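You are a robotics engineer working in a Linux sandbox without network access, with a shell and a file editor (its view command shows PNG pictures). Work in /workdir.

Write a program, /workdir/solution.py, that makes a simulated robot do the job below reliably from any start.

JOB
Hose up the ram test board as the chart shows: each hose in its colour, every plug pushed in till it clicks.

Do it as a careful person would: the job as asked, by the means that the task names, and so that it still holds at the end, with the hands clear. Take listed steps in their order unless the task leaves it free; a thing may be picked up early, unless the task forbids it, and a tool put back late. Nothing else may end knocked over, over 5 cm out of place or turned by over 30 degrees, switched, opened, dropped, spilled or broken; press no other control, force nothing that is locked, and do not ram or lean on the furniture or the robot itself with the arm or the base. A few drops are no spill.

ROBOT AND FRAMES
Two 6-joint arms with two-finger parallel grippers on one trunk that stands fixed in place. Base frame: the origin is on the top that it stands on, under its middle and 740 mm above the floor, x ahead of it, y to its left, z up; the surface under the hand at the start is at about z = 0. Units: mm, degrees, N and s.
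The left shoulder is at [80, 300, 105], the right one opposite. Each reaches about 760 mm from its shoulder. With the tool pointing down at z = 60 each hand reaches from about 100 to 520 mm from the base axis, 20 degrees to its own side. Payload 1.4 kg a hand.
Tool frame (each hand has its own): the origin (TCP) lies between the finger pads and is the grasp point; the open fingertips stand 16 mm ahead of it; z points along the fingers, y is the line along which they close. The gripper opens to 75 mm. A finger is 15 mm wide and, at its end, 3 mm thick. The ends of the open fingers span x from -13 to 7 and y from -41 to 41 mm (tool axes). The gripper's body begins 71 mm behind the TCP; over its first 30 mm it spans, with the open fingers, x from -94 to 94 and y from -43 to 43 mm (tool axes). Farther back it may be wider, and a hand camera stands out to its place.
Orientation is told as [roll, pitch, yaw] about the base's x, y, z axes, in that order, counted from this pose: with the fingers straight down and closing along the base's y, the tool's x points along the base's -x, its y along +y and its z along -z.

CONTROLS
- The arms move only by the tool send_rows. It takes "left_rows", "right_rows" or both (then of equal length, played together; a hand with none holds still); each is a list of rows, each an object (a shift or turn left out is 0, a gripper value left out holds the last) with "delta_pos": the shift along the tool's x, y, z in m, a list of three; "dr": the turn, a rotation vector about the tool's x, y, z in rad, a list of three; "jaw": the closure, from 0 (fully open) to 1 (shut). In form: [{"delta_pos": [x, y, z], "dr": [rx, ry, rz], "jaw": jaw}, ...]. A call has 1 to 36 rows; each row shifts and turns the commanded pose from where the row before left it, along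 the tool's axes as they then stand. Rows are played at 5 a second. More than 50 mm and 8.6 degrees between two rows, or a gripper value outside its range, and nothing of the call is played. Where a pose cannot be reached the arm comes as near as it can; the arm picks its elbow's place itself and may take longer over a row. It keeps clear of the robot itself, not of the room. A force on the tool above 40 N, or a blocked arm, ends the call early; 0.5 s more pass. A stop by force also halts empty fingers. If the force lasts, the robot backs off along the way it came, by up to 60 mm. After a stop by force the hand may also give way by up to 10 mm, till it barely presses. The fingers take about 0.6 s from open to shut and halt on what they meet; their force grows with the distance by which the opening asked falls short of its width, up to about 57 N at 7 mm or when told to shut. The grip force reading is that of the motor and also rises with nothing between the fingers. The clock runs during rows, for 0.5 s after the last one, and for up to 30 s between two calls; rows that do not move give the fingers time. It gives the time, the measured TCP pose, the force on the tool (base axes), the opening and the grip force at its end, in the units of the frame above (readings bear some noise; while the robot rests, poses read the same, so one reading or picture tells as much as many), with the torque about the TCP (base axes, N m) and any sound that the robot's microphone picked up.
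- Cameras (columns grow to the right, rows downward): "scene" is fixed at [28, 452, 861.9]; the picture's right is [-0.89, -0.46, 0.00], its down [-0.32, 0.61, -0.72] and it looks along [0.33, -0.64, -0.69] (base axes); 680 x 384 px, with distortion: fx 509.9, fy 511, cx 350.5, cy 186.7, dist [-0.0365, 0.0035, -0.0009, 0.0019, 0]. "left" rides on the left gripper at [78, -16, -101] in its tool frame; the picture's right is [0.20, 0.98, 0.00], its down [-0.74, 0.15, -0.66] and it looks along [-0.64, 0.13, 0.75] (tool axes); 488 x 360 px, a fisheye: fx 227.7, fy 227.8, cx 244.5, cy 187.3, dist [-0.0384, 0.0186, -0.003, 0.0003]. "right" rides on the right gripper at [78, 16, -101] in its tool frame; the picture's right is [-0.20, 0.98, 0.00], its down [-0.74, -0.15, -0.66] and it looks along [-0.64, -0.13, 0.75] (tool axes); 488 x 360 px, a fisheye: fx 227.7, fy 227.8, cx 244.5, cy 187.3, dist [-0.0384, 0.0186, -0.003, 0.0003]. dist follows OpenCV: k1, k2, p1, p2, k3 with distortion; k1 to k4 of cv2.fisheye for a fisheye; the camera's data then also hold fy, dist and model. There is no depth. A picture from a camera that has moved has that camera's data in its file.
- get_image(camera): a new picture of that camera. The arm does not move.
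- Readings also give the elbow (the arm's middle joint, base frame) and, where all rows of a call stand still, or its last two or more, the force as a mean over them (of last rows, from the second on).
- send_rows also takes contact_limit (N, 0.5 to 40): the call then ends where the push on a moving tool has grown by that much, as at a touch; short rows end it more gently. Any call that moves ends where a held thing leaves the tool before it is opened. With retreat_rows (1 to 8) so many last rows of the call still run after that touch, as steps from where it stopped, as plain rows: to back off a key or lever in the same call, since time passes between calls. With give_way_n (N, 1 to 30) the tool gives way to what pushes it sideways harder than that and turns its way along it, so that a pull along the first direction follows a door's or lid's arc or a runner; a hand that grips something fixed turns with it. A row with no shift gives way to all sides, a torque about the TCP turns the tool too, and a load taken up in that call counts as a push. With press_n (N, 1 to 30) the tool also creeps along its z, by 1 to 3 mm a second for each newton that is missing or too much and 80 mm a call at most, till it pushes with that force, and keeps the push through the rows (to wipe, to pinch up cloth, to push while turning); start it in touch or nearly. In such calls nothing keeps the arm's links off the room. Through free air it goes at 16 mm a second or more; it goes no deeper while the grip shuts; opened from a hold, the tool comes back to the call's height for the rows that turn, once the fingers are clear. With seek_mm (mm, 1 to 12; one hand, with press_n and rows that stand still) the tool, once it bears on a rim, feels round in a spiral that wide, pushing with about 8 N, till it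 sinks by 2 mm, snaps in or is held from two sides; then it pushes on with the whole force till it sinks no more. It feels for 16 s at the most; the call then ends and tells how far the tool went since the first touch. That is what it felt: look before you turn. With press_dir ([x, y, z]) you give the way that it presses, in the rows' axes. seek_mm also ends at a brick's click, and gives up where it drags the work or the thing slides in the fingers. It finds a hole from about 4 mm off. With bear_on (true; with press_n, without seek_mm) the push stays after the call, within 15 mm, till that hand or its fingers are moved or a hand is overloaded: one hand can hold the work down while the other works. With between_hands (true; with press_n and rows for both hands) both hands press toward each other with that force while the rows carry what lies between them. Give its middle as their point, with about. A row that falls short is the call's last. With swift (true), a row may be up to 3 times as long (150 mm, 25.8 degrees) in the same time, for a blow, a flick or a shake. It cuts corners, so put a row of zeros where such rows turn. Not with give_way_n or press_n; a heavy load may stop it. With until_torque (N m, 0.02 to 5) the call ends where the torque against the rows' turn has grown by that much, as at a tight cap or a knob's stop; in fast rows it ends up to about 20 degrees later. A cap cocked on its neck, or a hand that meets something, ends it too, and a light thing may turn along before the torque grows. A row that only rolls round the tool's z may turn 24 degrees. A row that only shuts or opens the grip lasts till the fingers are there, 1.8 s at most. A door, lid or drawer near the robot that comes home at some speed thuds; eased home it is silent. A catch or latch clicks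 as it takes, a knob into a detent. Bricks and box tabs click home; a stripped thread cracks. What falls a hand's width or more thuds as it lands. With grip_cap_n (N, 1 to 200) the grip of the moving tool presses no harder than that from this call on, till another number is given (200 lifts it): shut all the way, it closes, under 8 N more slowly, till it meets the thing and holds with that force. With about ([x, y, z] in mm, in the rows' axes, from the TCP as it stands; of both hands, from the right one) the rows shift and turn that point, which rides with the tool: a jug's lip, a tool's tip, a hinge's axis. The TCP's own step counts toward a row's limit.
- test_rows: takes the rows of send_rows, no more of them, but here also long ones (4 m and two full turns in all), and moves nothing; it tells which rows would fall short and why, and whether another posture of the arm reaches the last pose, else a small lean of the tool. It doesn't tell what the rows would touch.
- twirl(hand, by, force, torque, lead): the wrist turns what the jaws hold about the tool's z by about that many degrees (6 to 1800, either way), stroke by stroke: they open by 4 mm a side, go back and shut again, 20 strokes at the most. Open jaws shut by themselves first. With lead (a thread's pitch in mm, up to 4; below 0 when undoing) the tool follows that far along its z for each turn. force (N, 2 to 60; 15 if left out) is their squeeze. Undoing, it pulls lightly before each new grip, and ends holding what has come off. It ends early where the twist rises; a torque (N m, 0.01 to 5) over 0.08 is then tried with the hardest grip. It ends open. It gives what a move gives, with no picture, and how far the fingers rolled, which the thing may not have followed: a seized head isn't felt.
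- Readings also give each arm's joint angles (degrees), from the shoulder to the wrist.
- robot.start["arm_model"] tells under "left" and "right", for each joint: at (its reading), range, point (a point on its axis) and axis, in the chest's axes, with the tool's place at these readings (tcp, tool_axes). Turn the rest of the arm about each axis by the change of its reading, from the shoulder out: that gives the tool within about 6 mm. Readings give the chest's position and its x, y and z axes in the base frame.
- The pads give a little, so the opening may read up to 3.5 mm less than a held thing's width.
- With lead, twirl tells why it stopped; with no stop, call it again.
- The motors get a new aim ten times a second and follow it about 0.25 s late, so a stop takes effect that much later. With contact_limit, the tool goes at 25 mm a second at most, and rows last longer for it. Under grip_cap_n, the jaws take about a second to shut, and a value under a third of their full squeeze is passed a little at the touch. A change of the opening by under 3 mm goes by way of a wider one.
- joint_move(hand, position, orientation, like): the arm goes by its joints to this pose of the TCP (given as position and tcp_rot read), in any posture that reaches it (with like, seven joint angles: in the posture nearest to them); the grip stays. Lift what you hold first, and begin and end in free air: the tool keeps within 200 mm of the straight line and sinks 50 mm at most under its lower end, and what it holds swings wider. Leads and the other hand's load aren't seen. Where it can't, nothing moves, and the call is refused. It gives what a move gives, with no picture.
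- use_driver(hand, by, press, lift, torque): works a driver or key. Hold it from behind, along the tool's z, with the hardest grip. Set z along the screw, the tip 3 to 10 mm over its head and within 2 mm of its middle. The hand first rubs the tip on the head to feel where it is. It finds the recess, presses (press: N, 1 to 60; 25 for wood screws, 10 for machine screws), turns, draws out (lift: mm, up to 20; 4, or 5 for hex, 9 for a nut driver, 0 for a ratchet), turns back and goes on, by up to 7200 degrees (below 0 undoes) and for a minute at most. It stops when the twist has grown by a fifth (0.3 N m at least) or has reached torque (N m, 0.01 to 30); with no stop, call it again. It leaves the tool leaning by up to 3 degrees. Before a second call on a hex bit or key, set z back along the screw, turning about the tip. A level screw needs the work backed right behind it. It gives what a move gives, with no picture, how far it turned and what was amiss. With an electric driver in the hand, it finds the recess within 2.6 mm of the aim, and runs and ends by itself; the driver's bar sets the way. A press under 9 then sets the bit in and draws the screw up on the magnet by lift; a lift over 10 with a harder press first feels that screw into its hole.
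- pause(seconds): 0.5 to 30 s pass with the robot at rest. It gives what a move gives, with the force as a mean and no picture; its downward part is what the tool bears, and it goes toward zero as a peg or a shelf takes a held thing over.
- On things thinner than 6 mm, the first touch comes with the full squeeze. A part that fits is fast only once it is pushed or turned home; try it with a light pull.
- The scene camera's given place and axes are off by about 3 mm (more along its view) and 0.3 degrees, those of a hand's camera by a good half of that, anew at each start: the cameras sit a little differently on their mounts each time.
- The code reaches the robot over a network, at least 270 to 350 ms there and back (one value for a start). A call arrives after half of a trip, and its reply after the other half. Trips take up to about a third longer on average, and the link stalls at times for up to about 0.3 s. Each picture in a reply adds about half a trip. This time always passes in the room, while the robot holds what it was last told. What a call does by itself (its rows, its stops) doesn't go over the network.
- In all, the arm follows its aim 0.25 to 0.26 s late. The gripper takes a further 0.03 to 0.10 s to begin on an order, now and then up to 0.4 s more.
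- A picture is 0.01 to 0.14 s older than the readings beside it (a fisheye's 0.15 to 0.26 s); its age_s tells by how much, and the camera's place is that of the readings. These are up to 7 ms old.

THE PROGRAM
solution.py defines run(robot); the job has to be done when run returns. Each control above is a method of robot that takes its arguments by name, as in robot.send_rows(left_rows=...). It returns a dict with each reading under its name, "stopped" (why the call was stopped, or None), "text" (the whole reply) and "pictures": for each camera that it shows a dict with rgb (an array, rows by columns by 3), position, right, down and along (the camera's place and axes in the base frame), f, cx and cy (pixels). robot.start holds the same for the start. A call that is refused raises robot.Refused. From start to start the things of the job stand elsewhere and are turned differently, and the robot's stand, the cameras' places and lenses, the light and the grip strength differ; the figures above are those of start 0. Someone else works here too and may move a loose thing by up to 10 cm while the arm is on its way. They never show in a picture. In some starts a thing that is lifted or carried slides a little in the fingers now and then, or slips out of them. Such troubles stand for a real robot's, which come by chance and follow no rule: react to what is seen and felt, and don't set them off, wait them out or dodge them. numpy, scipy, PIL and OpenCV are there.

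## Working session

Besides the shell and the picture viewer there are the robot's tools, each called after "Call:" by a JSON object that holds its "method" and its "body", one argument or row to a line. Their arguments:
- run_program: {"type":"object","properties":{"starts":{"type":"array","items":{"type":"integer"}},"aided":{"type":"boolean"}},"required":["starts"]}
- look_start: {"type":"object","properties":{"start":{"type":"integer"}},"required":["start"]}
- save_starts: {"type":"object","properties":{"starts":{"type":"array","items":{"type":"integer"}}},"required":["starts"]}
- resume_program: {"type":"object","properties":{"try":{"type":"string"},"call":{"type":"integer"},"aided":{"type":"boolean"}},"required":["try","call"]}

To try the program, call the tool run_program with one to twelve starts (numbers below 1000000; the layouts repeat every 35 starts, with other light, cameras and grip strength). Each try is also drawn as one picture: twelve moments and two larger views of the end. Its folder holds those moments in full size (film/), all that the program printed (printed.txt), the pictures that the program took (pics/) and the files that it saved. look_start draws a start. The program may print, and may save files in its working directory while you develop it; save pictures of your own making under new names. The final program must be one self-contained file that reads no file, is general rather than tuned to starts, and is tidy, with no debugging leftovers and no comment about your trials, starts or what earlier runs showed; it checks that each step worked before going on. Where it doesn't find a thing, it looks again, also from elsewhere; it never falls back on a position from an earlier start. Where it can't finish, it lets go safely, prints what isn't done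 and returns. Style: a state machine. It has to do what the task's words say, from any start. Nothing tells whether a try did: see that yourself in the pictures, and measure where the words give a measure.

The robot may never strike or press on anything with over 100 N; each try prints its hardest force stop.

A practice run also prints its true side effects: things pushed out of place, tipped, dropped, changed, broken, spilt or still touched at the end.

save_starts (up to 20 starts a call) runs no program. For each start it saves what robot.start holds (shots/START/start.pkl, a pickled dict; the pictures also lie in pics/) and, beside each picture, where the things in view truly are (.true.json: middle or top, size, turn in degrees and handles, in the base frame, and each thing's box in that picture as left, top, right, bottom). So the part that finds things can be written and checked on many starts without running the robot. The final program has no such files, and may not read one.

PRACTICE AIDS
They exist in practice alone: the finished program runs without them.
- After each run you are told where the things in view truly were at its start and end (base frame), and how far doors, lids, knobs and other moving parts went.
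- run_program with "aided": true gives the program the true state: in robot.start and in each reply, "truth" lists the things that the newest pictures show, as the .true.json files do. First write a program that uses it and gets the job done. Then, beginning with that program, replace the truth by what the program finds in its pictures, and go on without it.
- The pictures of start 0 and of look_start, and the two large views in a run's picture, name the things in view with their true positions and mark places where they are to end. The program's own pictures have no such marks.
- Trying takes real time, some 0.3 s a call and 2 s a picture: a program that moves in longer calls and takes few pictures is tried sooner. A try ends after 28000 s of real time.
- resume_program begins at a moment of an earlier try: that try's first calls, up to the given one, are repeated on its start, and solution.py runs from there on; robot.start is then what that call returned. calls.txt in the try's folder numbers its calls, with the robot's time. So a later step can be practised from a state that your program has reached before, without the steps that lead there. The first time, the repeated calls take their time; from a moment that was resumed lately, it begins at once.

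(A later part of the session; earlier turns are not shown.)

```bash
cd /workdir; cat lib/70_job.py lib/90_main.py
```

```text
# ---------------------------------------------------------------- the job

# The chart: each hose's colour and the ports for the left and the right hand, in an order that keeps the hands' way free.
HOSES = [('black', 'OUT', 'P'), ('orange', 'B1', 'NOSE1'), ('blue', 'A1', 'TAIL1'), ('blue', 'A2', 'TAIL2'),
         ('orange', 'B2', 'NOSE2')]
USUAL_HEADING = {'left': -35.0, 'right': 65.0}
SEAT_HEADINGS = {'left': np.arange(-125.0, 21.0, 5.0), 'right': np.arange(15.0, 121.0, 5.0)}
HIGH_OVER_PORT, SAG_UNDER_PUSH = 95.0, 2.0
DIRECTIONS = sphere(300)
PATIENCE = 25


def sharpness(cameras, points):
    """For level things at these points, how many pixels of each camera go to a millimetre at the least."""
    d = cameras[..., None, :3, 3] - points
    return 228 * d[..., 2] / dot(d, d)


class Job:
    """A state machine: each state is a method that returns the next one, or raises a Setback."""

    def __init__(self, robot):
        self.rig = Rig(robot)
        self.arms, self.survey, self.room = self.rig.arms, self.rig.survey, self.rig.room
        self.hoses, self.leads, self.setbacks = list(HOSES), [], 0
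        self.cells = self.unseen = self.chosen = None
        self.uncalibrated, self.slant_costs = list(SIDE), None

    def run(self):
        state = self.decide
        while state:
            try:
                state = state()
            except (Setback, self.rig.robot.Refused) as trouble:
                print(f'{state.__name__}: {trouble}')
                self.setbacks += 1
                state = None if state == self.finish else self.decide if self.setbacks < PATIENCE else self.finish
        for colour, *ports in self.hoses:
            print(f'Not done: the {colour} hose from {ports[0]} to {ports[1]}')

    @property
    def colour(self):
        return self.hoses[0][0]

    def port_for(self, hand):
        """The port that this hand's plug is to go into."""
        ports = dict(zip(SIDE, self.hoses[0][1:]))
        return ports[OTHER[hand] if ports[hand] == self.rig.anchor else hand]

    def holders(self):
        return [hand for hand, arm in self.arms.items() if arm.grip is not None]

    def decide(self):
        """Chooses the next state from where the two plugs of the hose in work are."""
        held, anchor = self.holders(), self.rig.anchor
        self.rig.dangling, self.rig.drift = held[0] if len(held) == 1 and not anchor else None, np.zeros(3)
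        if self.cells is None:
            return self.find_board
        if self.uncalibrated:
            return self.calibrate
        if not self.hoses:
            return self.finish
        if self.slant_costs is None:
            return self.plan
        if not held:
            return self.search
        if self.rig.dangling:
            return self.hand_over
        if not all(map(self.holds_well, held)):
            return self.lay_down if anchor else self.let_go
        return self.plug_second if anchor else self.plug_first

    # ------------------------------------------------ getting to know the board and the arms

    def find_board(self):
        rig = self.rig
        for hand in SIDE:
            rig.rest(hand)
        for hand, y in (('left', -30), ('right', -200), ('left', -120), ('right', -60), ('right', -290), ('left', 90)):
            rig.rest(OTHER[hand])
            area = level_grid([320, y, PORT_HEIGHT], 140, 140, 35).reshape(-1, 3)
            tools, cameras = rig.viewpoints(hand, [320, y, PORT_HEIGHT], 260, 400)
            cover = rig.shows(hand, cameras, area) & (sharpness(cameras, area) > 0.4)
            if rig.view(hand, tools, -20 * cover.mean(1), reach=300).ports:
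                self.room.board_found()
                x, y = self.survey.board()[:2, 3]
                self.cells = level_grid([(x + 230) / 2, y, 7.5], (x + 370) / 2, 420, 28).reshape(-1, 3)
                self.unseen = self.likely()
                self.uncalibrated = [hand, OTHER[hand]]
                return self.decide
        raise Setback('the board is not in sight')

    def calibrate(self):
        """Looks at the ports from many postures, to learn where an arm truly is."""
        rig, hand, seen, counted = self.rig, self.uncalibrated[0], [], 0
        rig.rest(OTHER[hand])
        while counted < 8 and len(seen) < 14:
            ports = apply(self.survey.board(), PORT_POINTS)
            tools, cameras = rig.viewpoints(hand, ports, 170, 330)
            shown = (rig.shows(hand, cameras, ports) & (sharpness(cameras, ports) > 0.5)).sum(1)
            novelty = np.min([norm(inverse(hand, tools) - q) for q in seen] + [np.full(len(tools), 100)], 0)
            picture = rig.view(hand, tools, -np.minimum(shown, 8) - novelty / 15, 60 if counted < 2 else 16, shake=0.7)
            seen.append(picture.q)
            counted += picture.ports > 0
            self.arms[hand].doubt = [25, 15, 8, 4, 0][min(counted, 4)]
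        if counted < 4:
            raise Setback(f'the {hand} camera does not find the ports')
        self.uncalibrated.remove(hand)
        return self.decide

    def plan(self):
        """Works out for each hand how well each slant of grip would suit its next port."""
        self.slant_costs = {hand: np.array([self.best_seat(hand, grip_at(slant))[1] + abs(slant - 57) / 5 for slant in SLANTS])
                            for hand in SIDE}
        return self.decide

    def reaches(self, hand):
        return np.isfinite(self.slant_costs[hand]).any()

    def suiting(self, hand):
        """For each slant, by how much it is worse than the best."""
        return self.slant_costs[hand] - self.slant_costs[hand].min() if self.reaches(hand) else np.abs(SLANTS - 57) / 5

    def holds_well(self, hand):
        arm = self.arms[hand]
        if not self.reaches(hand):
            return not self.rig.anchor and arm.sure and 45 < slant_of(arm.grip) < 75
        return arm.sure and 47 < slant_of(arm.grip) < 66 and self.best_seat(hand, arm.grip)[0] is not None

    # ------------------------------------------------ finding and picking up a plug

    def likely(self):
        """How likely a loose plug that can be taken is in each cell of the table."""
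        x, y, _ = apply(inv(self.survey.board()), self.cells).T
        clear = reduce(np.minimum, [norm((self.cells - foot(hand))[:, :2]) - 70 for hand in SIDE],
                       self.room.to_chart(self.cells) - 20) > 0
        if self.rig.anchor:
            return 1.0 * clear * (norm(self.cells - self.survey.port(self.rig.anchor)) < 300)
        return clear * np.where(np.abs(y) > 150, 1, 0.25) * np.interp(self.cells[:, 0], [0, 100, 380, 600], [0.3, 1, 1, 0.3])

    def look_around(self):
        """Takes the picture that shows most of what is unseen, and notes the plugs in it."""
        rig, options = self.rig, []
        for hand in SIDE:
            tools, cameras = rig.viewpoints(hand, self.cells[self.unseen > 0.3 * self.unseen.max()], 220, 380)
            cover = rig.shows(hand, cameras, self.cells) & (sharpness(cameras, self.cells) > 0.52)
            cost = 4 * self.arms[hand].resting - cover @ self.unseen / 4
            options.append((rig.choose({hand: tools}, cost, limit=0.5, extra=8.0)[1], hand, tools, cost))
        _, hand, tools, cost = min(options, key=lambda option: option[0])
        rig.rest(OTHER[hand])
        picture = rig.view(hand, tools, cost)
        seen = (sharpness(picture.T, self.cells) > 0.48) & ~hidden(picture, self.cells, self.room)
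        self.unseen *= np.where(seen, 0.1, 0.93)
        self.note(picture)

    def note(self, picture):
        """Adds the plugs that a picture shows to the leads."""
        anchor, middle = self.rig.anchor, self.cells.mean(0)
        points = level_grid(middle, *(self.cells.max(0) - middle)[:2] + 30, 2.5).reshape(-1, 3)
        points = points[sharpness(picture.T, points) > 0.35] + 20 * bool(anchor) * UP
        points = points[self.room.to_chart(points) > 20]
        axes = toward(np.arange(0, 360, 15))
        if anchor:
            axes = DIRECTIONS[(DIRECTIONS[:, 2] > 0) & (DIRECTIONS[:, 2] < 0.9)][::2]
        else:
            points = points[self.room.hard(points + 10 * UP) > 12]
        for colour in {hose[0] for hose in self.hoses[:1 if anchor else None]}:
            for score, plug in find_plugs([picture], colour, points, axes, 6, level=not anchor):
                if score > 0.55 and not hidden(picture, along(plug, np.array([[10], [30], [55]])), self.room).any():
                    self.leads.append((colour, plug, 12 * max(0.85 - score, 0) + 6 * clutter(picture, plug)))

    def forget(self, plug):
        self.leads = [lead for lead in self.leads if norm(along(lead[1], BITE) - along(plug, BITE)) > 18]

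    def belongs(self, plug):
        """Whether a plug can be the free one of a hose that has one plug in."""
        if not self.rig.anchor:
            return True
        way = self.survey.port(self.rig.anchor) + 80 * UP - along(plug, PLUG_LENGTH)
        return 40 < norm(way) < HOSE_LENGTH and dot(unit(way), plug[:3, 2]) > 0.35

    def grasp(self, hand, plug):
        """The best approach to a lying or standing plug, and its cost."""
        others = np.r_[70:125:8, -120:-55:8]
        costs = np.r_[np.minimum(self.suiting(hand), 14), 12 + np.abs(np.abs(others) - 90) / 20]
        headings, slants, cost = (a.flatten() for a in np.broadcast_arrays(HEADINGS[:, None], np.r_[SLANTS, others], costs))
        steps = approaches(plug, headings, slants, *((9.5, 18.0) if plug[2, 2] < 0.35 else (7.0, 0.0)))
        cost += 8 * np.abs(steps[:, 2, 2, 1]) + 20 * np.maximum(steps[:, 2, 2, 2] + 0.3, 0)
        raised = shifted(steps, np.outer([0, 0, 3], UP) + max(7.5 - along(plug, BITE)[2], 0) * UP)
        best, cost = self.rig.choose({hand: raised}, cost, limit=0.8, opening=30.0, alone=True)
        return None if best is None else steps[best], cost

    def search(self):
        """Looks over the table till a plug of the wanted colour shows that a hand can take."""
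        hands = [hand for hand in SIDE if self.reaches(hand) or not self.rig.anchor]
        options = [(cost + self.grasp(hand, plug)[1], hand, plug) for colour, plug, cost in self.leads
                   if colour == self.colour and self.belongs(plug) for hand in hands]
        cost, *self.chosen = min(options, key=lambda option: option[0], default=[np.inf])
        left_to_see = self.unseen.sum() / self.likely().sum()
        if cost < np.interp(left_to_see, [0.1, 0.15, 0.6], [99, 9, 4.5]):
            return self.pick
        if left_to_see < 0.1:
            self.leads, self.unseen = [], self.likely()
            raise Setback(f'no {self.colour} plug is to be seen within reach')
        self.look_around()
        return self.search

    def inspect(self, hand, guess, radius):
        """A plug's exact pose from two near views, and those pictures."""
        rig, pictures, centre = self.rig, [], along(guess, SLEEVE_MIDDLE)
        other = self.arms[OTHER[hand]]
        balls = arm_balls(other.hand, other.goal(), other.reading('opening'))[:2]
        for _ in range(2):
            tools, cameras = rig.viewpoints(hand, centre, 160, 220)
            eyes = cameras[:, :3, 3]
            d = unit(eyes - centre)
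            backdrop = centre - d * (centre[2] / np.maximum(d[:, 2:], 0.2))
            cost = 12 * np.maximum(np.abs(d @ guess[:3, 2]) - 0.5, 0) + 12 * np.maximum(0.45 - d[:, 2], 0)
            cost += 8 * self.room.cuts(backdrop, eyes, balls) + 3 * (self.room.hard(backdrop + 30 * UP) < 25)
            cost += 6 * (~rig.shows(hand, cameras, along(guess, np.array([[-15], [85]])))).sum(1)
            cost += sum(25 * np.maximum(d @ unit(p.T[:3, 3] - centre) - 0.72, 0) for p in pictures)
            pictures.append(rig.view(hand, tools, cost, shake=0.7))
        steps = np.arange(-radius, radius + 1, 3.0)
        points = centre + np.stack(np.meshgrid(steps, steps, steps), -1).reshape(-1, 3)
        points = points[(points[:, 2] > 0) & (norm(points - centre) < radius)]
        found = find_plugs(pictures, self.colour, points, DIRECTIONS[DIRECTIONS @ guess[:3, 2] > 0.6], 3)
        found = [(norm(along(plug, SLEEVE_MIDDLE) - centre) / 200 - score, plug) for score, plug in found
                 if score > 0.58 and self.belongs(plug)]
        if not found:
            raise Setback(f'the {self.colour} plug is not where it was expected')
        return min(found, key=lambda item: item[0])[1], pictures

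    def take(self, hand, plug, pictures, steps, opening):
        """Goes over a plug, makes sure that it is still there, and shuts the fingers on it."""
        rig, arm = self.rig, self.arms[hand]
        rig.travel({hand: inverse(hand, steps[0])}, shake=0.7, opening=45.0)
        pictures = [*pictures, rig.look(hand)]
        exact = refine(pictures, self.colour, plug)
        if score_of(pictures[-1:], self.colour, exact) < 0.5:
            raise Setback(f'the {self.colour} plug has moved')
        R = turn(np.degrees(np.cross(plug[:3, 2], exact[:3, 2])))
        hover, close, there = pose(R, along(exact, BITE) - R @ along(plug, BITE)) @ steps
        bias = arm.settle(close, opening=opening)
        arm.move(shifted(there, bias), pace=0.15, shake=0.3)
        grip = squeezed(inv(arm.tool()) @ exact)
        if not PLUG_GRIP < arm.jaws(0) < MORE_THAN_PLUG:
            arm.jaws(opening)
            arm.move(close, hover, pace=0.5)
            raise Setback('the fingers did not shut on the plug alone')
        arm.grip, arm.sure = grip, True

    def pick(self):
        rig, (hand, guess) = self.rig, self.chosen
        arm = self.arms[hand]
        rig.rest(OTHER[hand])
        self.forget(guess)
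        near = norm(self.cells - guess[:3, 3]) < (150 if rig.anchor else 100)
        self.unseen = np.maximum(self.unseen, near * self.likely())
        plug, pictures = self.inspect(hand, guess, 45)
        steps, _ = self.grasp(hand, plug)
        if steps is None:
            raise Setback('the plug cannot be reached')
        self.take(hand, plug, pictures, steps, 27.0)
        self.unseen = np.maximum(self.unseen, self.likely() * (norm(self.cells - along(plug, 150)) < 260))
        arm.move(*steps[1::-1], pace=0.4)
        if not rig.anchor:
            self.hoist(hand, plug)
        return self.decide

    def high_poses(self, hand, count):
        """Random tool poses in which a hose would hang free from this hand, with the poses of its plug."""
        tools = pose(facing(spread(-150, 150, count), spread(-20, 85, count), spread(-100, 100, count)),
                     spread([50, -560, 220], [480, 420, 400], count))
        tools = np.concatenate([forward(hand, self.arms[hand].goal())[None], tools])
        tools = tools[slack(inverse(hand, tools)) > 7]
        plugs = tools @ self.arms[hand].grip
        return tools[plugs[:, 2, 2] < 0.95], plugs[plugs[:, 2, 2] < 0.95]

    def hoist(self, hand, plug):
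        """Lifts a hose over where it lies, so that its far end is dragged along its own line."""
        rig = self.rig
        tools, plugs = self.high_poses(hand, 60000)
        tips = hanging(plugs)[0]
        cost = norm(tips - along(plug, 130) - 30 * UP) / 30 + 2 * rig.detour(hand, tools)
        rig.dangling = hand
        best, _ = rig.choose({hand: tools}, cost)
        rig.dangling = None
        if best is not None:
            rig.travel({hand: inverse(hand, tools[best])})

    # ------------------------------------------------ getting both plugs into the hands

    def twist_cost(self, holder, plugs, headings):
        near, far = (self.survey.port(self.port_for(hand)) for hand in (holder, OTHER[holder]))
        finals = USUAL_HEADING[holder], USUAL_HEADING[OTHER[holder]]
        return self.holds_well(holder) * (twist(plugs, headings, finals, heading(far - near)) / 110) ** 2

    def meeting(self, holder, grip, tilt):
        """Tool poses for the holder and for the other hand, which is at the hanging plug with this grip."""
        rig, other = self.rig, OTHER[holder]
        tools, plugs = self.high_poses(holder, 80000)
        tips = hanging(plugs)[0]
        some = RANDOM.choice(np.flatnonzero((tips[:, 2] > 40) & (tips[:, 2] < 170)), 40000)
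        tools, plugs, tips, headings = tools[some], plugs[some], tips[some], spread(-180, 180, len(some))
        tilts = spread([-tilt, -tilt, 0], [tilt, tilt, 0], len(some))
        others = holding(pose(Rot.from_rotvec(tilts, degrees=True).as_matrix(), tips), headings, grip)
        cost = (self.twist_cost(holder, plugs, headings) + rig.detour(holder, tools) + norm(tilts) / 15
                + 3 * (self.room.hard(tips * [1, 1, 0] + 60 * UP) < 55) + self.setbacks * spread(0, 0.3, len(some))
                + np.maximum(22 - slack(inverse(other, others)), 0) / 4 + (norm(tips - foot(other)) / 300) ** 2
                + np.maximum(15 - slack(inverse(holder, tools)), 0) / 4 + np.maximum(140 - tools[:, 0, 3], 0) / 30)
        best, _ = rig.choose({holder: np.stack([tools, tools], 1), other: np.stack([backed(others, HOVER), others], 1)},
                             cost, extra=12.0, opening=45.0, reaching=True)
        if best is None:
            raise Setback('there is no place where the hands can meet')
        return {holder: inverse(holder, tools[best]), other: inverse(other, others[best])}

    def hand_over(self):
        """One hand lets the hose hang, and the other one takes its far plug."""
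        rig, holder = self.rig, self.rig.dangling
        taker = OTHER[holder]
        slant = SLANTS[self.suiting(taker).argmin()]
        rig.rest(taker)
        rig.travel({holder: self.meeting(holder, grip_at(slant), 0)[holder]})
        rig.pause(10)
        held = self.arms[holder].tool() @ self.arms[holder].grip
        guess = pose(np.eye(3), hanging(held)[0])
        plug, pictures = self.inspect(taker, guess, 60)
        rig.drift = plug[:3, 3] - guess[:3, 3]
        steps = approaches(plug, HEADINGS, slant, 7.0)
        cost = self.twist_cost(holder, held, heading(steps[:, 2, :3, 2]))
        best, _ = rig.choose({taker: steps}, cost, opening=45.0, reaching=True)
        if best is None:
            raise Setback('the hanging plug cannot be reached')
        self.take(taker, plug, pictures, steps[best], 40.0)
        return self.decide

    def let_go(self):
        """A hand whose grip does not suit the ports lets its plug hang from the other hand."""
        hand = min(SIDE, key=self.holds_well)
        arm = self.arms[hand]
        self.rig.travel(self.meeting(OTHER[hand], arm.grip, 45))
        arm.jaws(45)
        arm.move(backed(arm.tool(), HOVER), pace=0.5)
        return self.decide

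    # ------------------------------------------------ plugging in

    def seats(self, hand, grip):
        """For each heading the tool's poses high over its port, half way down, with the plug home, and drawn back."""
        tip = self.survey.port(self.port_for(hand)) - PIN_LENGTH * UP
        home = pose(about(2, SEAT_HEADINGS[hand]) @ about(1, SAG_UNDER_PUSH), tip) @ inv(grip)
        return np.stack([shifted(home, HIGH_OVER_PORT * UP), shifted(home, 45 * UP), home, backed(home, HOVER)], 1)

    def best_seat(self, hand, grip):
        seats = self.seats(hand, grip)
        cost = np.abs(SEAT_HEADINGS[hand] - USUAL_HEADING[hand]) / 120
        best, cost = self.rig.choose({hand: seats}, cost, opening=20.0, alone=True)
        return None if best is None else seats[best], cost

    def push_in(self, hand, home):
        """Brings the plug down into its port till it clicks, lets go and draws the hand back."""
        arm, port = self.arms[hand], self.port_for(hand)
        ahead = toward(heading(home[:3, 2]))
        arm.move(shifted(home, 25 * UP), pace=0.6)
        for offset in (0, 4, -4, 0):
            over = shifted(home, (PIN_LENGTH + 8) * UP + offset * ahead)
            arm.settle(over)
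            if arm.press(-UP, 15, 6):
                break
            self.rig.check_grips()
            arm.move(shifted(arm.tool(), (PIN_LENGTH + 10) * UP), pace=0.3)
        else:
            arm.move(shifted(home, HIGH_OVER_PORT * UP), pace=0.6)
            arm.sure = False
            raise Setback(f'the plug does not go into {port}')
        if self.rig.anchor:
            self.room.links.append(self.hoses.pop(0)[1:])
            self.setbacks = 0
        self.rig.anchor, self.slant_costs = None if self.rig.anchor else port, None
        self.room.occupy(port)
        arm.jaws(26)
        arm.move(backed(arm.tool(), HOVER), pace=0.5)

    def plug_first(self):
        """Both hands carry the hose over the board, and the right one plugs in."""
        rig, left, count = self.rig, self.arms['left'], 3000
        seats = self.seats('right', self.arms['right'].grip)
        tight = rig.crowding({'right': inverse('right', seats)}, alone=True).max(1)
        port = self.survey.port(self.port_for('left'))
        places = port + (HIGH_OVER_PORT - PIN_LENGTH) * UP + spread([-90, -40, -20], [30, 90, 60], count) * spread(0, 1, count)[:, None]
        headings, rights = spread(-130, 40, count), RANDOM.choice(np.flatnonzero(tight < tight.min() + 0.25), count)
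        waits = holding(pose(np.eye(3), places), headings, left.grip)
        cost = (np.abs(SEAT_HEADINGS['right'][rights] - USUAL_HEADING['right']) + np.abs(headings - USUAL_HEADING['left'])) / 90
        best, _ = rig.choose({'left': np.stack([waits] * 4, 1), 'right': seats[rights]},
                             cost + norm(places - port) / 60, limit=0.85)
        if best is None:
            raise Setback('the port cannot be reached')
        rig.travel({'left': inverse('left', waits[best]), 'right': inverse('right', seats[rights[best], 0])})
        self.push_in('right', seats[rights[best], 2])
        return self.decide

    def plug_second(self):
        rig, (hand,) = self.rig, self.holders()
        rig.rest(OTHER[hand])
        seat, _ = self.best_seat(hand, self.arms[hand].grip)
        rig.travel({hand: inverse(hand, seat[0])})
        self.push_in(hand, seat[2])
        return self.decide

    def lay_down(self):
        """Stands the free plug on the table, where a hand that reaches its port can take it anew."""
        rig, (hand,), count = self.rig, self.holders(), 3000
        arm, anchor = self.arms[hand], self.survey.port(rig.anchor)
        rig.rest(OTHER[hand])
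        takers = [taker for taker in SIDE if self.reaches(taker)] or [hand]
        spots = []
        for bearing in np.arange(0, 360, 12):
            tip = anchor * [1, 1, 0] - 215 * toward(bearing) + 3 * UP
            plug = pose(about(2, bearing) @ about(1, 35), tip)
            if self.room.hard(tip + 40 * UP) > 35 and self.room.soft(arch(anchor, tip)[:15] * [1, 1, 0.8]).min() > 10:
                tilts = Rot.from_rotvec(spread([-25, -30, 0], [25, 30, 0], count), degrees=True)
                tools = holding(plug @ pose(tilts.as_matrix(), np.zeros(3)), spread(-180, 180, count), arm.grip)
                best, cost = rig.choose({hand: np.stack([shifted(tools, 70 * UP), shifted(tools, 4 * UP)], 1)},
                                        np.degrees(tilts.magnitude()) / 12)
                if best is not None:
                    spots.append((cost + min(self.grasp(taker, plug)[1] for taker in takers), tools[best], plug))
        if not spots:
            raise Setback('there is no place to put the plug down')
        _, tool, plug = min(spots, key=lambda spot: spot[0])
        rig.travel({hand: inverse(hand, shifted(tool, 70 * UP))})
        arm.move(tool, pace=0.4)
        arm.jaws(40)
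        self.leads.append((self.colour, plug, 0.0))
        self.unseen = np.maximum(self.unseen, self.likely())
        arm.move(backed(tool, HOVER), pace=0.4)
        return self.decide

    def finish(self):
        """Lowers and lets go of whatever is still held, and takes both hands away from the work."""
        for hand in self.holders():
            arm = self.arms[hand]
            lower = shifted(arm.tool(), -np.outer(np.arange(0, 300, 10), UP))
            clear = self.rig.crowding({hand: inverse(hand, lower)}, reaching=True) < 0.8
            arm.move(lower[max(np.argmin(np.r_[clear, False]) - 1, 0)], pace=0.5)
            arm.jaws(45)
        for hand in SIDE:
            self.rig.rest(hand)


def run(robot):
    Job(robot).run()
```

```bash
cd /workdir; cat lib/20_survey.py exp/00_dev.py exp/e5.py; cat q10.py hv.py; ls runs
```

```text
# ---------------------------------------------------------------- the board, and the arms' true poses

PORT_HEIGHT = 43.0
PORTS = {'NOSE1': (55, 107), 'TAIL1': (55, 27), 'TAIL2': (55, -27), 'NOSE2': (55, -107), 'OUT': (-55, 145),
         'P': (-55, 55), 'A1': (-55, 13), 'B1': (-55, -29), 'A2': (-55, -71), 'B2': (-55, -113)}
PORT_POINTS = np.array([[x, y, PORT_HEIGHT] for x, y in PORTS.values()])


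def ring_kernel(inner, outer, step):
    n = int(14 / step)
    r = np.hypot(*np.mgrid[-n:n + 1, -n:n + 1]) * step
    k = np.clip((r - inner) / step + 0.5, 0, 1) * np.clip((outer - r) / step + 0.5, 0, 1)
    return (k / k.sum()).astype(np.float32)


def find_rings(picture, T, grid):
    """Centres of the brass rings of free ports on a level grid, as seen from the camera pose T."""
    step = norm(grid[0, 1] - grid[0, 0])
    im = picture.sample(grid, T=T)
    yellow = ((im[..., 0] + im[..., 1]) / 2 - im[..., 2]) / (cv2.blur(im.mean(2), (int(25 / step),) * 2) + 25)

    def mean(image, inner, outer):
        return cv2.filter2D(image, -1, ring_kernel(inner, outer, step))

    ring, hole = mean(yellow, 4.2, 7.8), mean(yellow, -1, 3)
    score = ring - 0.25 * hole - 0.75 * mean(yellow, 10, 13)
    clutter = np.sqrt(np.maximum(mean(yellow ** 2, 10.5, 13) - mean(yellow, 10.5, 13) ** 2, 0))
    peaks = (score == cv2.dilate(score, np.ones((11, 11)))) & (score - clutter > 0.04) & (ring - hole > 0.01)
    i, j = np.array(np.nonzero(peaks[1:-1, 1:-1])) + 1
    centres = grid[i, j]
    for before, after, axis in ((score[i - 1, j], score[i + 1, j], grid[1, 0] - grid[0, 0]),
                                (score[i, j - 1], score[i, j + 1], grid[0, 1] - grid[0, 0])):
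        centres = centres + np.outer((before - after) / np.minimum(before - 2 * score[i, j] + after, -1e-9) / 2, axis)
    return centres


def match_rings(rings, ports, reach):
    """For each port the ring that it is in the best near-rigid fit (or -1), and the fit's score."""
    seen, model = rings[:, 0] + 1j * rings[:, 1], ports[:, 0] + 1j * ports[:, 1]
    pairs = np.argwhere(np.abs(seen[:, None] - model) < reach)
    best, match = 0.0, np.full(len(ports), -1)
    for n, (i, j) in enumerate(pairs):
        for k, l in pairs[:n]:
            scale = (seen[i] - seen[k]) / (model[j] - model[l]) if j != l else 0
            if abs(scale - 1) < 0.2:
                d = np.abs(((model - model[j]) * scale + seen[i])[:, None] - seen)
                score = np.exp(-(d.min(1) / 7) ** 2).sum() - 0.3 * abs(seen[i] - model[j]) / reach
                if score > best:
                    best, match = score, np.where(d.min(1) < 9, d.argmin(1), -1)
    return match, best


class Survey:
    """Kalman estimate of the board's place and of each arm's joint offsets, sag and camera mount."""

    BOARD, SAG = slice(0, 3), slice(3, 7)
    JOINTS = {'left': slice(7, 13), 'right': slice(19, 25)}
    MOUNT = {'left': slice(13, 19), 'right': slice(25, 31)}
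    WOBBLE = np.array([0.2] * 3 + [0.7] * 3)

    def __init__(self, mounts):
        self.mounts = mounts
        self.x = np.r_[300, -120, 0, 0.1, 0.15, 0.3, 0.8, np.zeros(24)]
        self.x[self.JOINTS['left']] = self.x[self.JOINTS['right']] = [0, -0.5, -0.5, 0, 0, 0]
        self.P = np.diag(np.r_[200, 200, 2, 0.03, 0.05, 0.15, 0.3, np.tile([1.5] * 6 + [0.2] * 3 + [1.5] * 3, 2)] ** 2)

    def board(self, x=None):
        bx, by, yaw = (self.x if x is None else x)[self.BOARD]
        return pose(about(2, yaw), [bx, by, 0])

    def port(self, name):
        return apply(self.board(), [*PORTS[name], PORT_HEIGHT])

    def error(self, hand, q, x=None):
        """By how much the true joint angles exceed their readings q."""
        x = self.x if x is None else x
        return x[self.JOINTS[hand]] + (x[self.SAG] * gravity_torques(hand, q)) @ np.eye(6)[1:5]

    def mount(self, hand, x=None):
        return nudged(self.mounts[hand], (self.x if x is None else x)[self.MOUNT[hand]])

    def camera(self, hand, q, x=None):
        return forward(hand, q + self.error(hand, q, x)) @ self.mount(hand, x)

    def learn(self, hand, q, picture, free, reach):
        """Finds the free ports in a hand's picture, learns from them and sets the picture's true pose."""
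        picture.T = self.camera(hand, q)
        ports = apply(self.board(), PORT_POINTS[free])
        grid = apply(self.board(), level_grid(UP * PORT_HEIGHT, 70 + reach, 160 + reach, 1.0))
        rings = find_rings(picture, picture.T, grid)
        match, score = match_rings(rings, ports, reach)
        if score < (5.2 if reach > 100 else 3.5 if reach > 20 else 1.5):
            return 0
        x = np.r_[self.x, np.zeros(6)]
        P = np.diag(np.r_[np.zeros(len(self.x)), self.WOBBLE ** 2])
        P[:-6, :-6] = self.P
        prior, T = x.copy(), picture.T
        if reach > 100:
            x[:2] += (rings[match] - ports)[match >= 0, :2].mean(0)
        for final in (False, False, True):
            points, pixels = PORT_POINTS[free][match >= 0], picture.project(rings[match[match >= 0]], T).ravel()

            def predict(v):
                return picture.project(apply(self.board(v), points), nudged(self.camera(hand, q, v), v[-6:])).ravel()

            y, H = jacobian(predict, x, 0.01)
            noise = np.eye(len(y)) * (0.35 if final else 0.8) ** 2
            gain = P @ H.T @ np.linalg.inv(H @ P @ H.T + noise)
            x = prior + gain @ (pixels - y - H @ (prior - x))
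            T = nudged(self.camera(hand, q, x), x[-6:])
            if not final:
                grid = apply(self.board(x), level_grid(UP * PORT_HEIGHT, 75, 165, 1.0))
                rings = find_rings(picture, T, grid)
                if len(rings) < 2:
                    return 0
                d = norm(apply(self.board(x), PORT_POINTS[free])[:, None] - rings)
                match = np.where(d.min(1) < 2.5, d.argmin(1), -1)
                if (match >= 0).sum() < 2:
                    return 0
        if np.sqrt(np.mean((predict(x) - pixels) ** 2)) > 1.0 or np.abs(x[-6:] / self.WOBBLE).max() > 4:
            return 0
        self.x, self.P, picture.T = x[:-6], (P - gain @ H @ P)[:-6, :-6], T
        self.wobble = x[-6:]
        return len(points)



import os, time, pickle, re, traceback
np.set_printoptions(precision=1, suppress=True, linewidth=200)
START = int(re.findall(r'start(\d+)', os.getcwd())[-1]) if 'start' in os.getcwd() else 0
LOGF = open('log.txt', 'a'); SPY = None; PICS = {}; T0 = time.time()
def log(*a):
    print(f'[{SPY.n} {SPY.t:.0f}]' if SPY else '', *a, file=LOGF, flush=True)
class Spy:
    def __init__(s, robot):
        global SPY; SPY = s
        s.robot = robot; s.start = robot.start; s.Refused = robot.Refused; s.truth = robot.start.get('truth') or []; s.n = 0; s.t = 0; s.keys = set(robot.start)
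    def __getattr__(s, name):
        def call(**kw):
            s.n += 1; r = getattr(s.robot, name)(**kw); s.t = r.get('t') or s.t
            if r.get('truth'): s.truth = r['truth']
            new = {k: r[k] for k in r if k not in s.keys and 'joints allow' not in k and k != 'taken' and 'mean force' not in k and 'stop' not in k and 'first touch' not in k and r[k] != 'snap'}
            if new or r.get('stopped') and 'seek_mm' not in kw: log('   call', name, (r.get('stopped') or '')[:90], str(new)[:300])
            s.last = r
            return r
        return call
def plugs(colour=''):
    return sorted([t for t in SPY.truth if t['name'].endswith('hose plug') and t['name'].startswith(colour)], key=lambda t: t['centre'][0])
def brief(ps): return [([int(v) for v in t['centre']], int(t['yaw']), t['tilt']) for t in ps]
_look = Rig.look; TAG = ['']
def look(self, hand, reach=12):
    p = _look(self, hand, reach)
    PICS[SPY.n] = dict({k: v for k, v in p.__dict__.items() if k not in ('rgb', 'shares')}, tag=TAG[0], x=self.survey.x.copy(), truth=SPY.truth, mounts=self.survey.mounts)
    p.n = SPY.n; pickle.dump(PICS, open('pics.pkl', 'wb'))
    a = self.arms[hand]
    if p.ports and np.abs(self.survey.wobble / Survey.WOBBLE).max() > 2.5 or TAG[0] == 'calibrate' and not p.ports: log('look', hand, TAG[0], p.ports, self.survey.x[:3], self.survey.wobble if p.ports else '', 'lag', a.joints() - a.aim)
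    return p
Rig.look = look
def explain(rig, joints):
    out = []
    for hand, q in joints.items():
        c, r, room, T = arm_balls(hand, q, rig.arms[hand].reading('opening')); o = OTHER[hand]
        oc, orad, _, _ = arm_balls(o, joints.get(o, rig.arms[o].goal()), rig.arms[o].reading('opening'))
        for name, d in (('hard', rig.room.hard(c[:-2]) - r[:-2]), ('arm', ball_distance(c[:-2], oc, orad) - r[:-2]), ('soft', rig.room.soft(c[:-2]) - r[:-2]), ('own', ball_distance(c[:HAND], c[HAND + NEAR_LINKS + 1:], r[HAND + NEAR_LINKS + 1:]) - r[:HAND])):
            if d.min() < 15: out.append(f'{name} {d.min():.0f}@{d.argmin()}')
        out.append(f'{hand} {q.round()} tcp {T[:3, 3].round()} slack {slack(q):.0f};')
    return ' '.join(out) + f' crowd {rig.crowding(joints):.2f}'
_route = Rig.route
def route(self, goals):
    try: return _route(self, goals)
    except Setback:
        log('NO ROUTE from', explain(self, {h: self.arms[h].goal() for h in goals}), '\n   to', explain(self, goals))
        import sys; L = sys.exc_info()[2].tb_next.tb_frame.f_locals
        for i, j in zip(L['way'], L['way'][1:]):
            ln = L['line'](i, j); t = L['tight'](ln, 0); log('   edge', i, j, int(L['costs'][i, j]), int(L['lengths'][i, j]), explain(self, dict(zip(L['hands'], ln[t.argmax()]))))
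        raise
Rig.route = route

JOB = None
def traced(name):
    f = getattr(Job, name)
    def g(self, *a, **k):
        TAG[0] = name; t = time.process_time()
        if name not in ('search', 'plan'): log('STATE', name, self.hoses[0] if self.hoses else '', self.holders(), self.rig.anchor or '')
        try: return f(self, *a, **k)
        except (Setback, SPY.Refused) as e: log('  SETBACK', name, str(e)[:150], 'line', [fr.lineno for fr in traceback.extract_tb(e.__traceback__)][1:], [fr.name for fr in traceback.extract_tb(e.__traceback__)][2:]); raise
    g.__name__ = name; setattr(Job, name, g)
for _n in 'find_board calibrate plan search pick hand_over let_go plug_first plug_second lay_down finish'.split(): traced(_n)
def near_truth(plug):
    c = along(plug, 21); ps = plugs()
    if not ps: return ''
    t = min(ps, key=lambda t: norm(c - t['centre'])); return f"truth {t['name'][:5]} {np.array(t['centre']) - c} tilt {t['tilt']} yaw {t['yaw']}"
_inspect = Job.inspect
def inspect(self, hand, guess, radius):
    log('  inspect', hand, along(guess, 21), f'hd {heading(guess[:3, 2]):.0f}')
    plug, pictures = _inspect(self, hand, guess, radius)
    log('  found', along(plug, 21), 'off', along(plug, 21) - along(guess, 21), f'hd {heading(plug[:3, 2]):.0f} tilt {np.degrees(np.arccos(plug[2, 2])):.0f} scores', [round(float(score_of([p], self.colour, plug)), 2) for p in pictures], near_truth(plug))
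    for p in pictures: PICS[p.n]['plug'] = plug
    return plug, pictures
Job.inspect = inspect
_refine = refine
def refine(pictures, colour, plug, level=False):
    out = _refine(pictures, colour, plug, level)
    if len(pictures) == 3: PICS[pictures[-1].n]['plug'] = out; log('  exact', along(out, 21) - along(plug, 21), f'{np.degrees(norm(out[:3, 2] - plug[:3, 2])):.1f}', [round(float(score_of([p], colour, out)), 2) for p in pictures])
    return out
_take = Job.take
def take(self, hand, plug, pictures, tool, opening):
    try: _take(self, hand, plug, pictures, tool, opening)
    finally:
        a = self.arms[hand]; T = a.tool()
        log('  take', hand, 'op', a.reading('opening'), f'hd {heading(T[:3, 1]) - 90:.0f}', '' if a.grip is None else f'slant {slant_of(a.grip):.0f} at {along(a.grip, BITE)} crowd {self.rig.crowding({hand: a.goal()}, reaching=True):.2f}')
        if a.grip is not None and len(self.holders()) == 2:
            o = self.arms[OTHER[hand]]; P = o.tool() @ o.grip; log(f'  twist {110 * self.twist_cost(o.hand, P, heading(T[:3, 2])) ** .5:.0f} holder at {P[:3, 3]} rise {np.degrees(np.arcsin(P[2, 2])):.0f} hd {heading(P[:3, 2]):.0f}')
Job.take = take
_press = Arm.press
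def press(self, direction, force, radius):
    T0 = self.tool(); port = JOB.survey.port(JOB.port_for(self.hand)); P0 = T0 @ self.grip; crowd = self.rig.crowding({self.hand: self.goal()})
    ok = _press(self, direction, force, radius); P = self.tool() @ self.grip; hd = heading(T0[:3, 2])
    log('  press', self.hand, JOB.port_for(self.hand), 'SNAP' if ok else 'no', f'hd {hd:.0f} crowd {crowd:.2f} from', (P0[:3, 3] - port) @ about(2, hd), 'to', (P[:3, 3] - port) @ about(2, hd), 'turned', rotvec(T0[:3, :3].T @ self.tool()[:3, :3]), 'op', self.reading('opening'))
    return ok
Arm.press = press

_choose = Rig.choose
def choose(self, poses, cost, limit=0.7, **options):
    out = _choose(self, poses, cost, limit, **options)
    import sys; who = sys._getframe(1).f_code.co_name
    if out[0] is None and who in ('plug_first', 'meeting', 'hand_over', 'hoist', 'view', 'rest') + WATCH:
        J = {h: inverse(h, T.reshape(len(cost), -1, 4, 4)) for h, T in poses.items()}; sl = np.min([slack(q).min(1) for q in J.values()], 0); ok = np.flatnonzero(sl > 10 - 8 * limit)[:1500]
        if not len(ok): log('  NO CHOICE', who, 'best slack', sl.max().round(1), {h: q[sl.argmax()][slack(q[sl.argmax()]).argmin()] for h, q in J.items()}); return out
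        t = self.crowding({h: q[ok] for h, q in J.items()}, **options); i = t.max(1).argmin()
        log('  NO CHOICE', who, len(ok), t[i].round(2).tolist(), explain(self, {h: q[ok[i], t[i].argmax()] for h, q in J.items()}))
    return out
Rig.choose = choose; WATCH = ()

def run(robot):
    robot = Spy(robot); job = Job(robot); global JOB; JOB = job
    global PATIENCE; PATIENCE = 5
    try: job.run()
    except Exception: log(traceback.format_exc())
    log('END left', len(job.hoses), 'real', round(time.time() - T0), 'cpu', round(time.process_time()))
from dev import *
import re
def tool_of(p,hand):
    c=p.arms[list(SIDE).index(hand)][0][FINGERS:HAND]; m=(PALM*[1,SIDE[hand],1,1,1])[:,:3]
    R=Rot.align_vectors(c-c.mean(0),m-m.mean(0))[0].as_matrix(); return pose(R,c.mean(0)-R@m.mean(0))
if __name__=='__main__':
  for s in (3,4,0,7,16,9):
    PIC=pickle.load(open(rundir(12,s)+'/pics.pkl','rb')); takes=[(int(m[1]),m[2],float(m[3])) for m in re.finditer(r'\[(\d+) \d+\]   take (\w+).*slant (\S+) at',open(rundir(12,s)+'/log.txt').read())]; last=None
    for n,a in PIC.items():
        if a['tag']!='hand_over': continue
        p=type('P',(),a); h=OTHER[p.hand]; sl=[t[2] for t in takes if t[0]<n and t[1]==h][-1]; P=tool_of(p,h)@grip_at(sl,9.5); col='orange' if s==0 and n>130 else 'black'
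        ts=[t for t in p.truth if t['name']==col+' hose plug' and t['centre'][2]>20]; hd=heading(P[:3,2]); R=about(2,hd)
        out=f"{s} slant {sl:.0f} rise {np.degrees(np.arcsin(P[2,2])):.0f} rollY {np.degrees(np.arcsin(tool_of(p,h)[2,1])):.0f} model {((hanging(P)[0]+21*UP-along(P,21))@R).round()}"+''.join(f" | {((t['centre']-along(P,21))@R).round()} tilt {t['tilt']}" for t in sorted(ts,key=lambda t:t['centre'][2]))
        if ts and out[:25]!=last: print(out); last=out[:25]
from dev import *
# sheet of pictures with a tag:  run tag n starts...
run,tag,n=int(sys.argv[1]),sys.argv[2],sys.argv[3]; ims=[]; lo,hi=map(int,n.split('-'))
for s in map(int,sys.argv[4:]):
    for p in [p for p in shots(run,s) if p.tag==tag or tag=='n' and lo<=p.n<=hi][slice(lo,hi) if tag!='n' else slice(None)]:
        im=p.rgb.copy()
        if hasattr(p,'plug'): draw(im,p,p.plug)
        if hasattr(p,'guess'): draw(im,p,p.guess,(255,0,255))
        ims.append(label(cv2.resize(im[:270],None,fx=.8,fy=.8,interpolation=cv2.INTER_AREA),f'{s}:{p.n} {p.hand}'))
sheet(ims,4)
003_start3
004_start3
005_start11
005_start13
005_start14
005_start3
006_start0
006_start25
006_start3
006_start31
007_start108
007_start143
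007_start178
007_start3
007_start38
007_start73
008_start143
008_start3
008_start73
009_start3
009_start46
010_start0
010_start1
010_start28
010_start3
010_start4
010_start6
010_start7
010_start9
011_start3
012_start0
012_start16
012_start3
012_start4
012_start7
012_start9
```

View /workdir/start0/pics/000_scene.png

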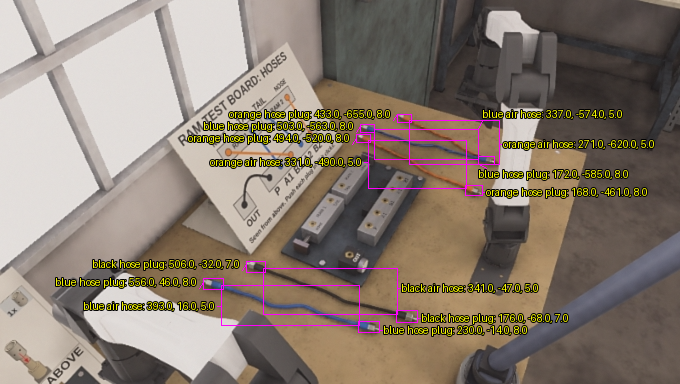

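```bash
cd /workdir; python3 q10.py; cat dev.py; ls runs/012_start4 runs/012_start4/film; cat runs/012_start4/log.txt | head -60
```

```text
3 slant 64 rise 57 rollY 32 model [ 123.    0. -213.] | [  96.  109. -189.] tilt 6 | [ 9.  5. -2.] tilt 33
3 slant 64 rise 54 rollY 36 model [ 122.   -0. -217.] | [  94.  112. -193.] tilt 6 | [11.  8. -3.] tilt 36
3 slant 64 rise 48 rollY 42 model [ 121.    0. -224.] | [ 104.  102. -201.] tilt 6 | [10.  5. -2.] tilt 42
3 slant 64 rise 51 rollY 37 model [ 121.    0. -221.] | [ 108.   89. -206.] tilt 5 | [ 9.  2. -3.] tilt 40
4 slant 64 rise 50 rollY 40 model [ 121.   -0. -222.] | [ -60.  -74. -154.] tilt 10 | [13.  5. -6.] tilt 41
4 slant 64 rise 20 rollY 66 model [ 113.    0. -256.] | [ -51.  -83. -142.] tilt 12 | [10.  7. -7.] tilt 69
4 slant 64 rise 39 rollY 50 model [ 119.    0. -235.] | [ -54.  -63. -157.] tilt 9 | [13.  5. -6.] tilt 50
4 slant 64 rise 57 rollY 32 model [ 123.   -0. -213.] | [ -39.  -74. -166.] tilt 8 | [17. 12. -3.] tilt 35
0 slant 64 rise 54 rollY -23 model [ 122.   -0. -217.] | [ 123.  -76. -191.] tilt 6 | [-1.  2. -1.] tilt 36
0 slant 64 rise 36 rollY -49 model [ 119.    0. -238.] | [ 124.  -49. -228.] tilt 3 | [ 2.  2. -2.] tilt 55
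0 slant 64 rise 52 rollY -36 model [ 122.   -0. -220.] | [ 117.  -62. -210.] tilt 4 | [ 1.  3. -2.] tilt 39
0 slant 56 rise 44 rollY -44 model [ 120.   -0. -229.] | [ 165.  -71. -189.] tilt 11 | [ 1.  3. -2.] tilt 47
0 slant 56 rise 25 rollY -63 model [ 115.    0. -251.] | [ 148.  -87. -216.] tilt 9 | [ 1.  3. -3.] tilt 65
0 slant 56 rise 39 rollY -50 model [ 120.   -0. -234.] | [  61. -175. -149.] tilt 28 | [ 5. -3. -5.] tilt 50
0 slant 56 rise 24 rollY -66 model [ 115.   -0. -251.] | [  78.  -82. -236.] tilt 4 | [ 3.  2. -2.] tilt 65
7 slant 64 rise 30 rollY 59 model [ 118.    0. -245.] | [ 8. -7.  4.] tilt 61
7 slant 64 rise 50 rollY 39 model [ 121.   -0. -222.] | [ -76.  -27. -150.] tilt 8 | [ 9. -3.  1.] tilt 41
7 slant 64 rise 60 rollY 23 model [ 123.    0. -210.] | [ -73.   36. -161.] tilt 7 | [ 8. -9. -0.] tilt 30
7 slant 64 rise 22 rollY 58 model [ 114.   -0. -254.] | [ -59.    5. -165.] tilt 9 | [12. -3. -1.] tilt 68
7 slant 64 rise 43 rollY 39 model [ 120.   -0. -230.] | [ -59.   17. -168.] tilt 7 | [12. -3.  0.] tilt 47
16 slant 62 rise 39 rollY 36 model [ 120.   -0. -234.] | [ 137.   58. -222.] tilt 6 | [-4. -3. -2.] tilt 62
9 slant 62 rise 65 rollY 24 model [ 122.    0. -204.] | [  39.  134. -171.] tilt 6 | [10.  8. -2.] tilt 25
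9 slant 62 rise 29 rollY 54 model [ 118.   -0. -246.] | [  95.   32. -234.] tilt 4 | [13. 10. -2.] tilt 61
import json,glob,os,pickle,sys
for f in sorted(glob.glob('/workdir/lib/*.py')): exec(compile(open(f).read(),f,'exec'))
np.set_printoptions(precision=2,suppress=True,linewidth=200)
def load(path):
    d=json.load(open(path[:-4]+'.json')); d['rgb']=cv2.imread(path)[...,::-1].copy(); return Picture(d)
def rundir(run,start=None): return glob.glob(f'/workdir/runs/{run:03d}_start{"*" if start is None else start}')[0]
def pic(run,start,n):
    return load([f for f in glob.glob(rundir(run,start)+'/pics/*.png') if int(os.path.basename(f).split('_')[0])==n][0])
def save(im,name='a',s=1):
    im=np.clip(im,0,255).astype(np.uint8)
    if s!=1: im=cv2.resize(im,None,fx=s,fy=s,interpolation=cv2.INTER_CUBIC)
    cv2.imwrite(f'/workdir/view/{name}.png',im[...,::-1] if im.ndim==3 else im)
BOARDS={**{k:(230,-120) for k in(7,34)},28:(228,-166),29:(242,-22),8:(284,-169),26:(284,-169),0:(385,-270),30:(385,-270),6:(385,-215),33:(385,-215),18:(340,-226),**{k:(383,-70) for k in(4,21,24,32)},31:(380,-120),**{k:(338,-122) for k in(16,17,25)},1:(336,-166)}
def board_of(s): return BOARDS.get(s%35,(385,30))
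def shots(run,start,tag=None):
    d=rundir(run,start); out=[]; woods={h:[] for h in SIDE}
    fs=sorted(glob.glob(d+'/pics/*.png'),key=lambda f:int(os.path.basename(f).split('_')[0]))[3:]
    for (n,a),f in zip(pickle.load(open(d+'/pics.pkl','rb')).items(),[f for f in fs if 'scene' not in f]):
        p=Picture.__new__(Picture); p.__dict__.update(a); p.n=n; p.rgb=cv2.imread(f)[...,::-1].copy(); out.append(p)
        w=wood_colour(p.rgb); woods[p.hand]+=[w] if w is not None else []; p.gain=WOOD/np.median(woods[p.hand] or [WOOD],0)
    out=[p for p in out if not tag or p.tag.startswith(tag)]
    for p in out: p.shares=shares(p.rgb*p.gain)
    return out

def draw(im,p,plug,col=(0,255,0),k=1,off=(0,0)):
    a=plug[:3,2]; side=unit(np.cross(a,p.T[:3,3]-plug[:3,3]))
    prof=[(0,2.2),(10,2.2),(10,7.2),(22,7.2),(22,6.5),(38,6.5),(42,3),(65,3)]; pts=[along(plug,s)+u*side for s,u in prof]+[along(plug,s)-u*side for s,u in prof[::-1]]
    cv2.polylines(im,[(((p.project(np.array(pts))-off+.5)*k-.5)*16).astype(np.int32)],True,col,1,cv2.LINE_AA,4)
def crop(p,plug,half=30,k=4,more=()):
    c=p.project(along(plug,30)).round().astype(int); im=cv2.getRectSubPix(p.rgb,(2*half+1,2*half+1),tuple(map(float,c))); im=cv2.resize(im,None,fx=k,fy=k,interpolation=cv2.INTER_CUBIC)
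    draw(im,p,plug,k=k,off=c-half)
    for m in more: draw(im,p,m,(255,0,255),k=k,off=c-half)
    return im
def sheet(ims,cols,name='a'):
    ims=list(ims)+[ims[0]*0]*(-len(ims)%cols); save(np.vstack([np.hstack(ims[i:i+cols]) for i in range(0,len(ims),cols)]),name)
def label(im,t): cv2.putText(im,t,(3,14),0,.45,(255,255,0),1,cv2.LINE_AA); return im

def room_of(p):
    S=Survey(p.mounts); S.x=p.x; R=Room(S); R.board_found(); return R
def to_truth(p,s):
    S=Survey(p.mounts); S.x=p.x; return pose(np.eye(3),[*board_of(s),0])@inv(S.board())
runs/012_start4:
calls.txt
film
film.png
log.txt
pics
pics.pkl
printed.txt
solution.py

runs/012_start4/film:
00_0s.png
01_21s.png
02_42s.png
03_75s.png
04_98s.png
05_120s.png
06_151s.png
07_182s.png
08_213s.png
09_273s.png
10_332s.png
11_391s.png
[0 0] STATE find_board ('black', 'OUT', 'P') [] 
[4 15] STATE calibrate ('black', 'OUT', 'P') [] 
[20 64] STATE calibrate ('black', 'OUT', 'P') [] 
[40 132] STATE pick ('black', 'OUT', 'P') [] 
[41 140]   inspect left [288.3 175.    7.5] hd 16
[45 151]   found [287.2 177.7   4.7] off [-1.1  2.7 -2.8] hd 12 tilt 97 scores [0.92, 0.9] truth black [ 0.8 -9.7  2.3] tilt 92 yaw -77.0
[47 160]   exact [ 0.3 -1.2 -0.8] 2.7 [0.88, 0.89, 0.68]
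[51 174]   take left op 12.4 hd 14 slant 64 at [-9.5  0.  14.9] crowd 3.56
[53 182] STATE hand_over ('black', 'OUT', 'P') ['left'] 
[57 213]   inspect right [ 229.1 -157.2  133.5] hd 0
[61 226]   SETBACK hand_over the black plug is not where it was expected line [1281, 1476, 1184] ['inspect', 'inspect']
[61 226] STATE hand_over ('black', 'OUT', 'P') ['left'] 
[64 250]   inspect right [ 202.5 -131.   102.4] hd 0
[69 268]   SETBACK hand_over the black plug is not where it was expected line [1281, 1476, 1184] ['inspect', 'inspect']
[69 268] STATE hand_over ('black', 'OUT', 'P') ['left'] 
[72 290]   inspect right [ 251.7 -186.5   82.6] hd 0
[76 304]   SETBACK hand_over the black plug is not where it was expected line [1281, 1476, 1184] ['inspect', 'inspect']
[76 304] STATE hand_over ('black', 'OUT', 'P') ['left'] 
[79 326]   inspect right [ 252.7 -186.3   81.6] hd 0
[83 340]   SETBACK hand_over the black plug is not where it was expected line [1281, 1476, 1184] ['inspect', 'inspect']
[83 340] STATE hand_over ('black', 'OUT', 'P') ['left'] 
[86 364]   inspect right [ 270.  -241.7  143.7] hd 0
[90 376]   SETBACK hand_over the black plug is not where it was expected line [1281, 1476, 1184] ['inspect', 'inspect']
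[90 376] STATE finish ('black', 'OUT', 'P') ['left'] 
[92 383]    call send_rows  {'heard': 'thud'}
[94 391] END left 5 real 1202 cpu 47
```

```bash
cd /workdir; python3 -c "
import cv2,numpy as np,glob
ims=[]
for s in (4,7,3):
    for f in sorted(glob.glob(f'runs/012_start{s}/film/*.png'))[8:10]:
        im=cv2.imread(f); print(f,im.shape); ims.append(im)
cv2.imwrite('view/a.png',np.vstack([np.hstack(ims[i:i+2]) for i in (0,2,4)]))
"
```

```text
runs/012_start4/film/08_213s.png (400, 640, 3)
runs/012_start4/film/09_273s.png (400, 640, 3)
runs/012_start7/film/08_237s.png (400, 640, 3)
runs/012_start7/film/09_287s.png (400, 640, 3)
runs/012_start3/film/08_228s.png (400, 640, 3)
runs/012_start3/film/09_280s.png (400, 640, 3)
```

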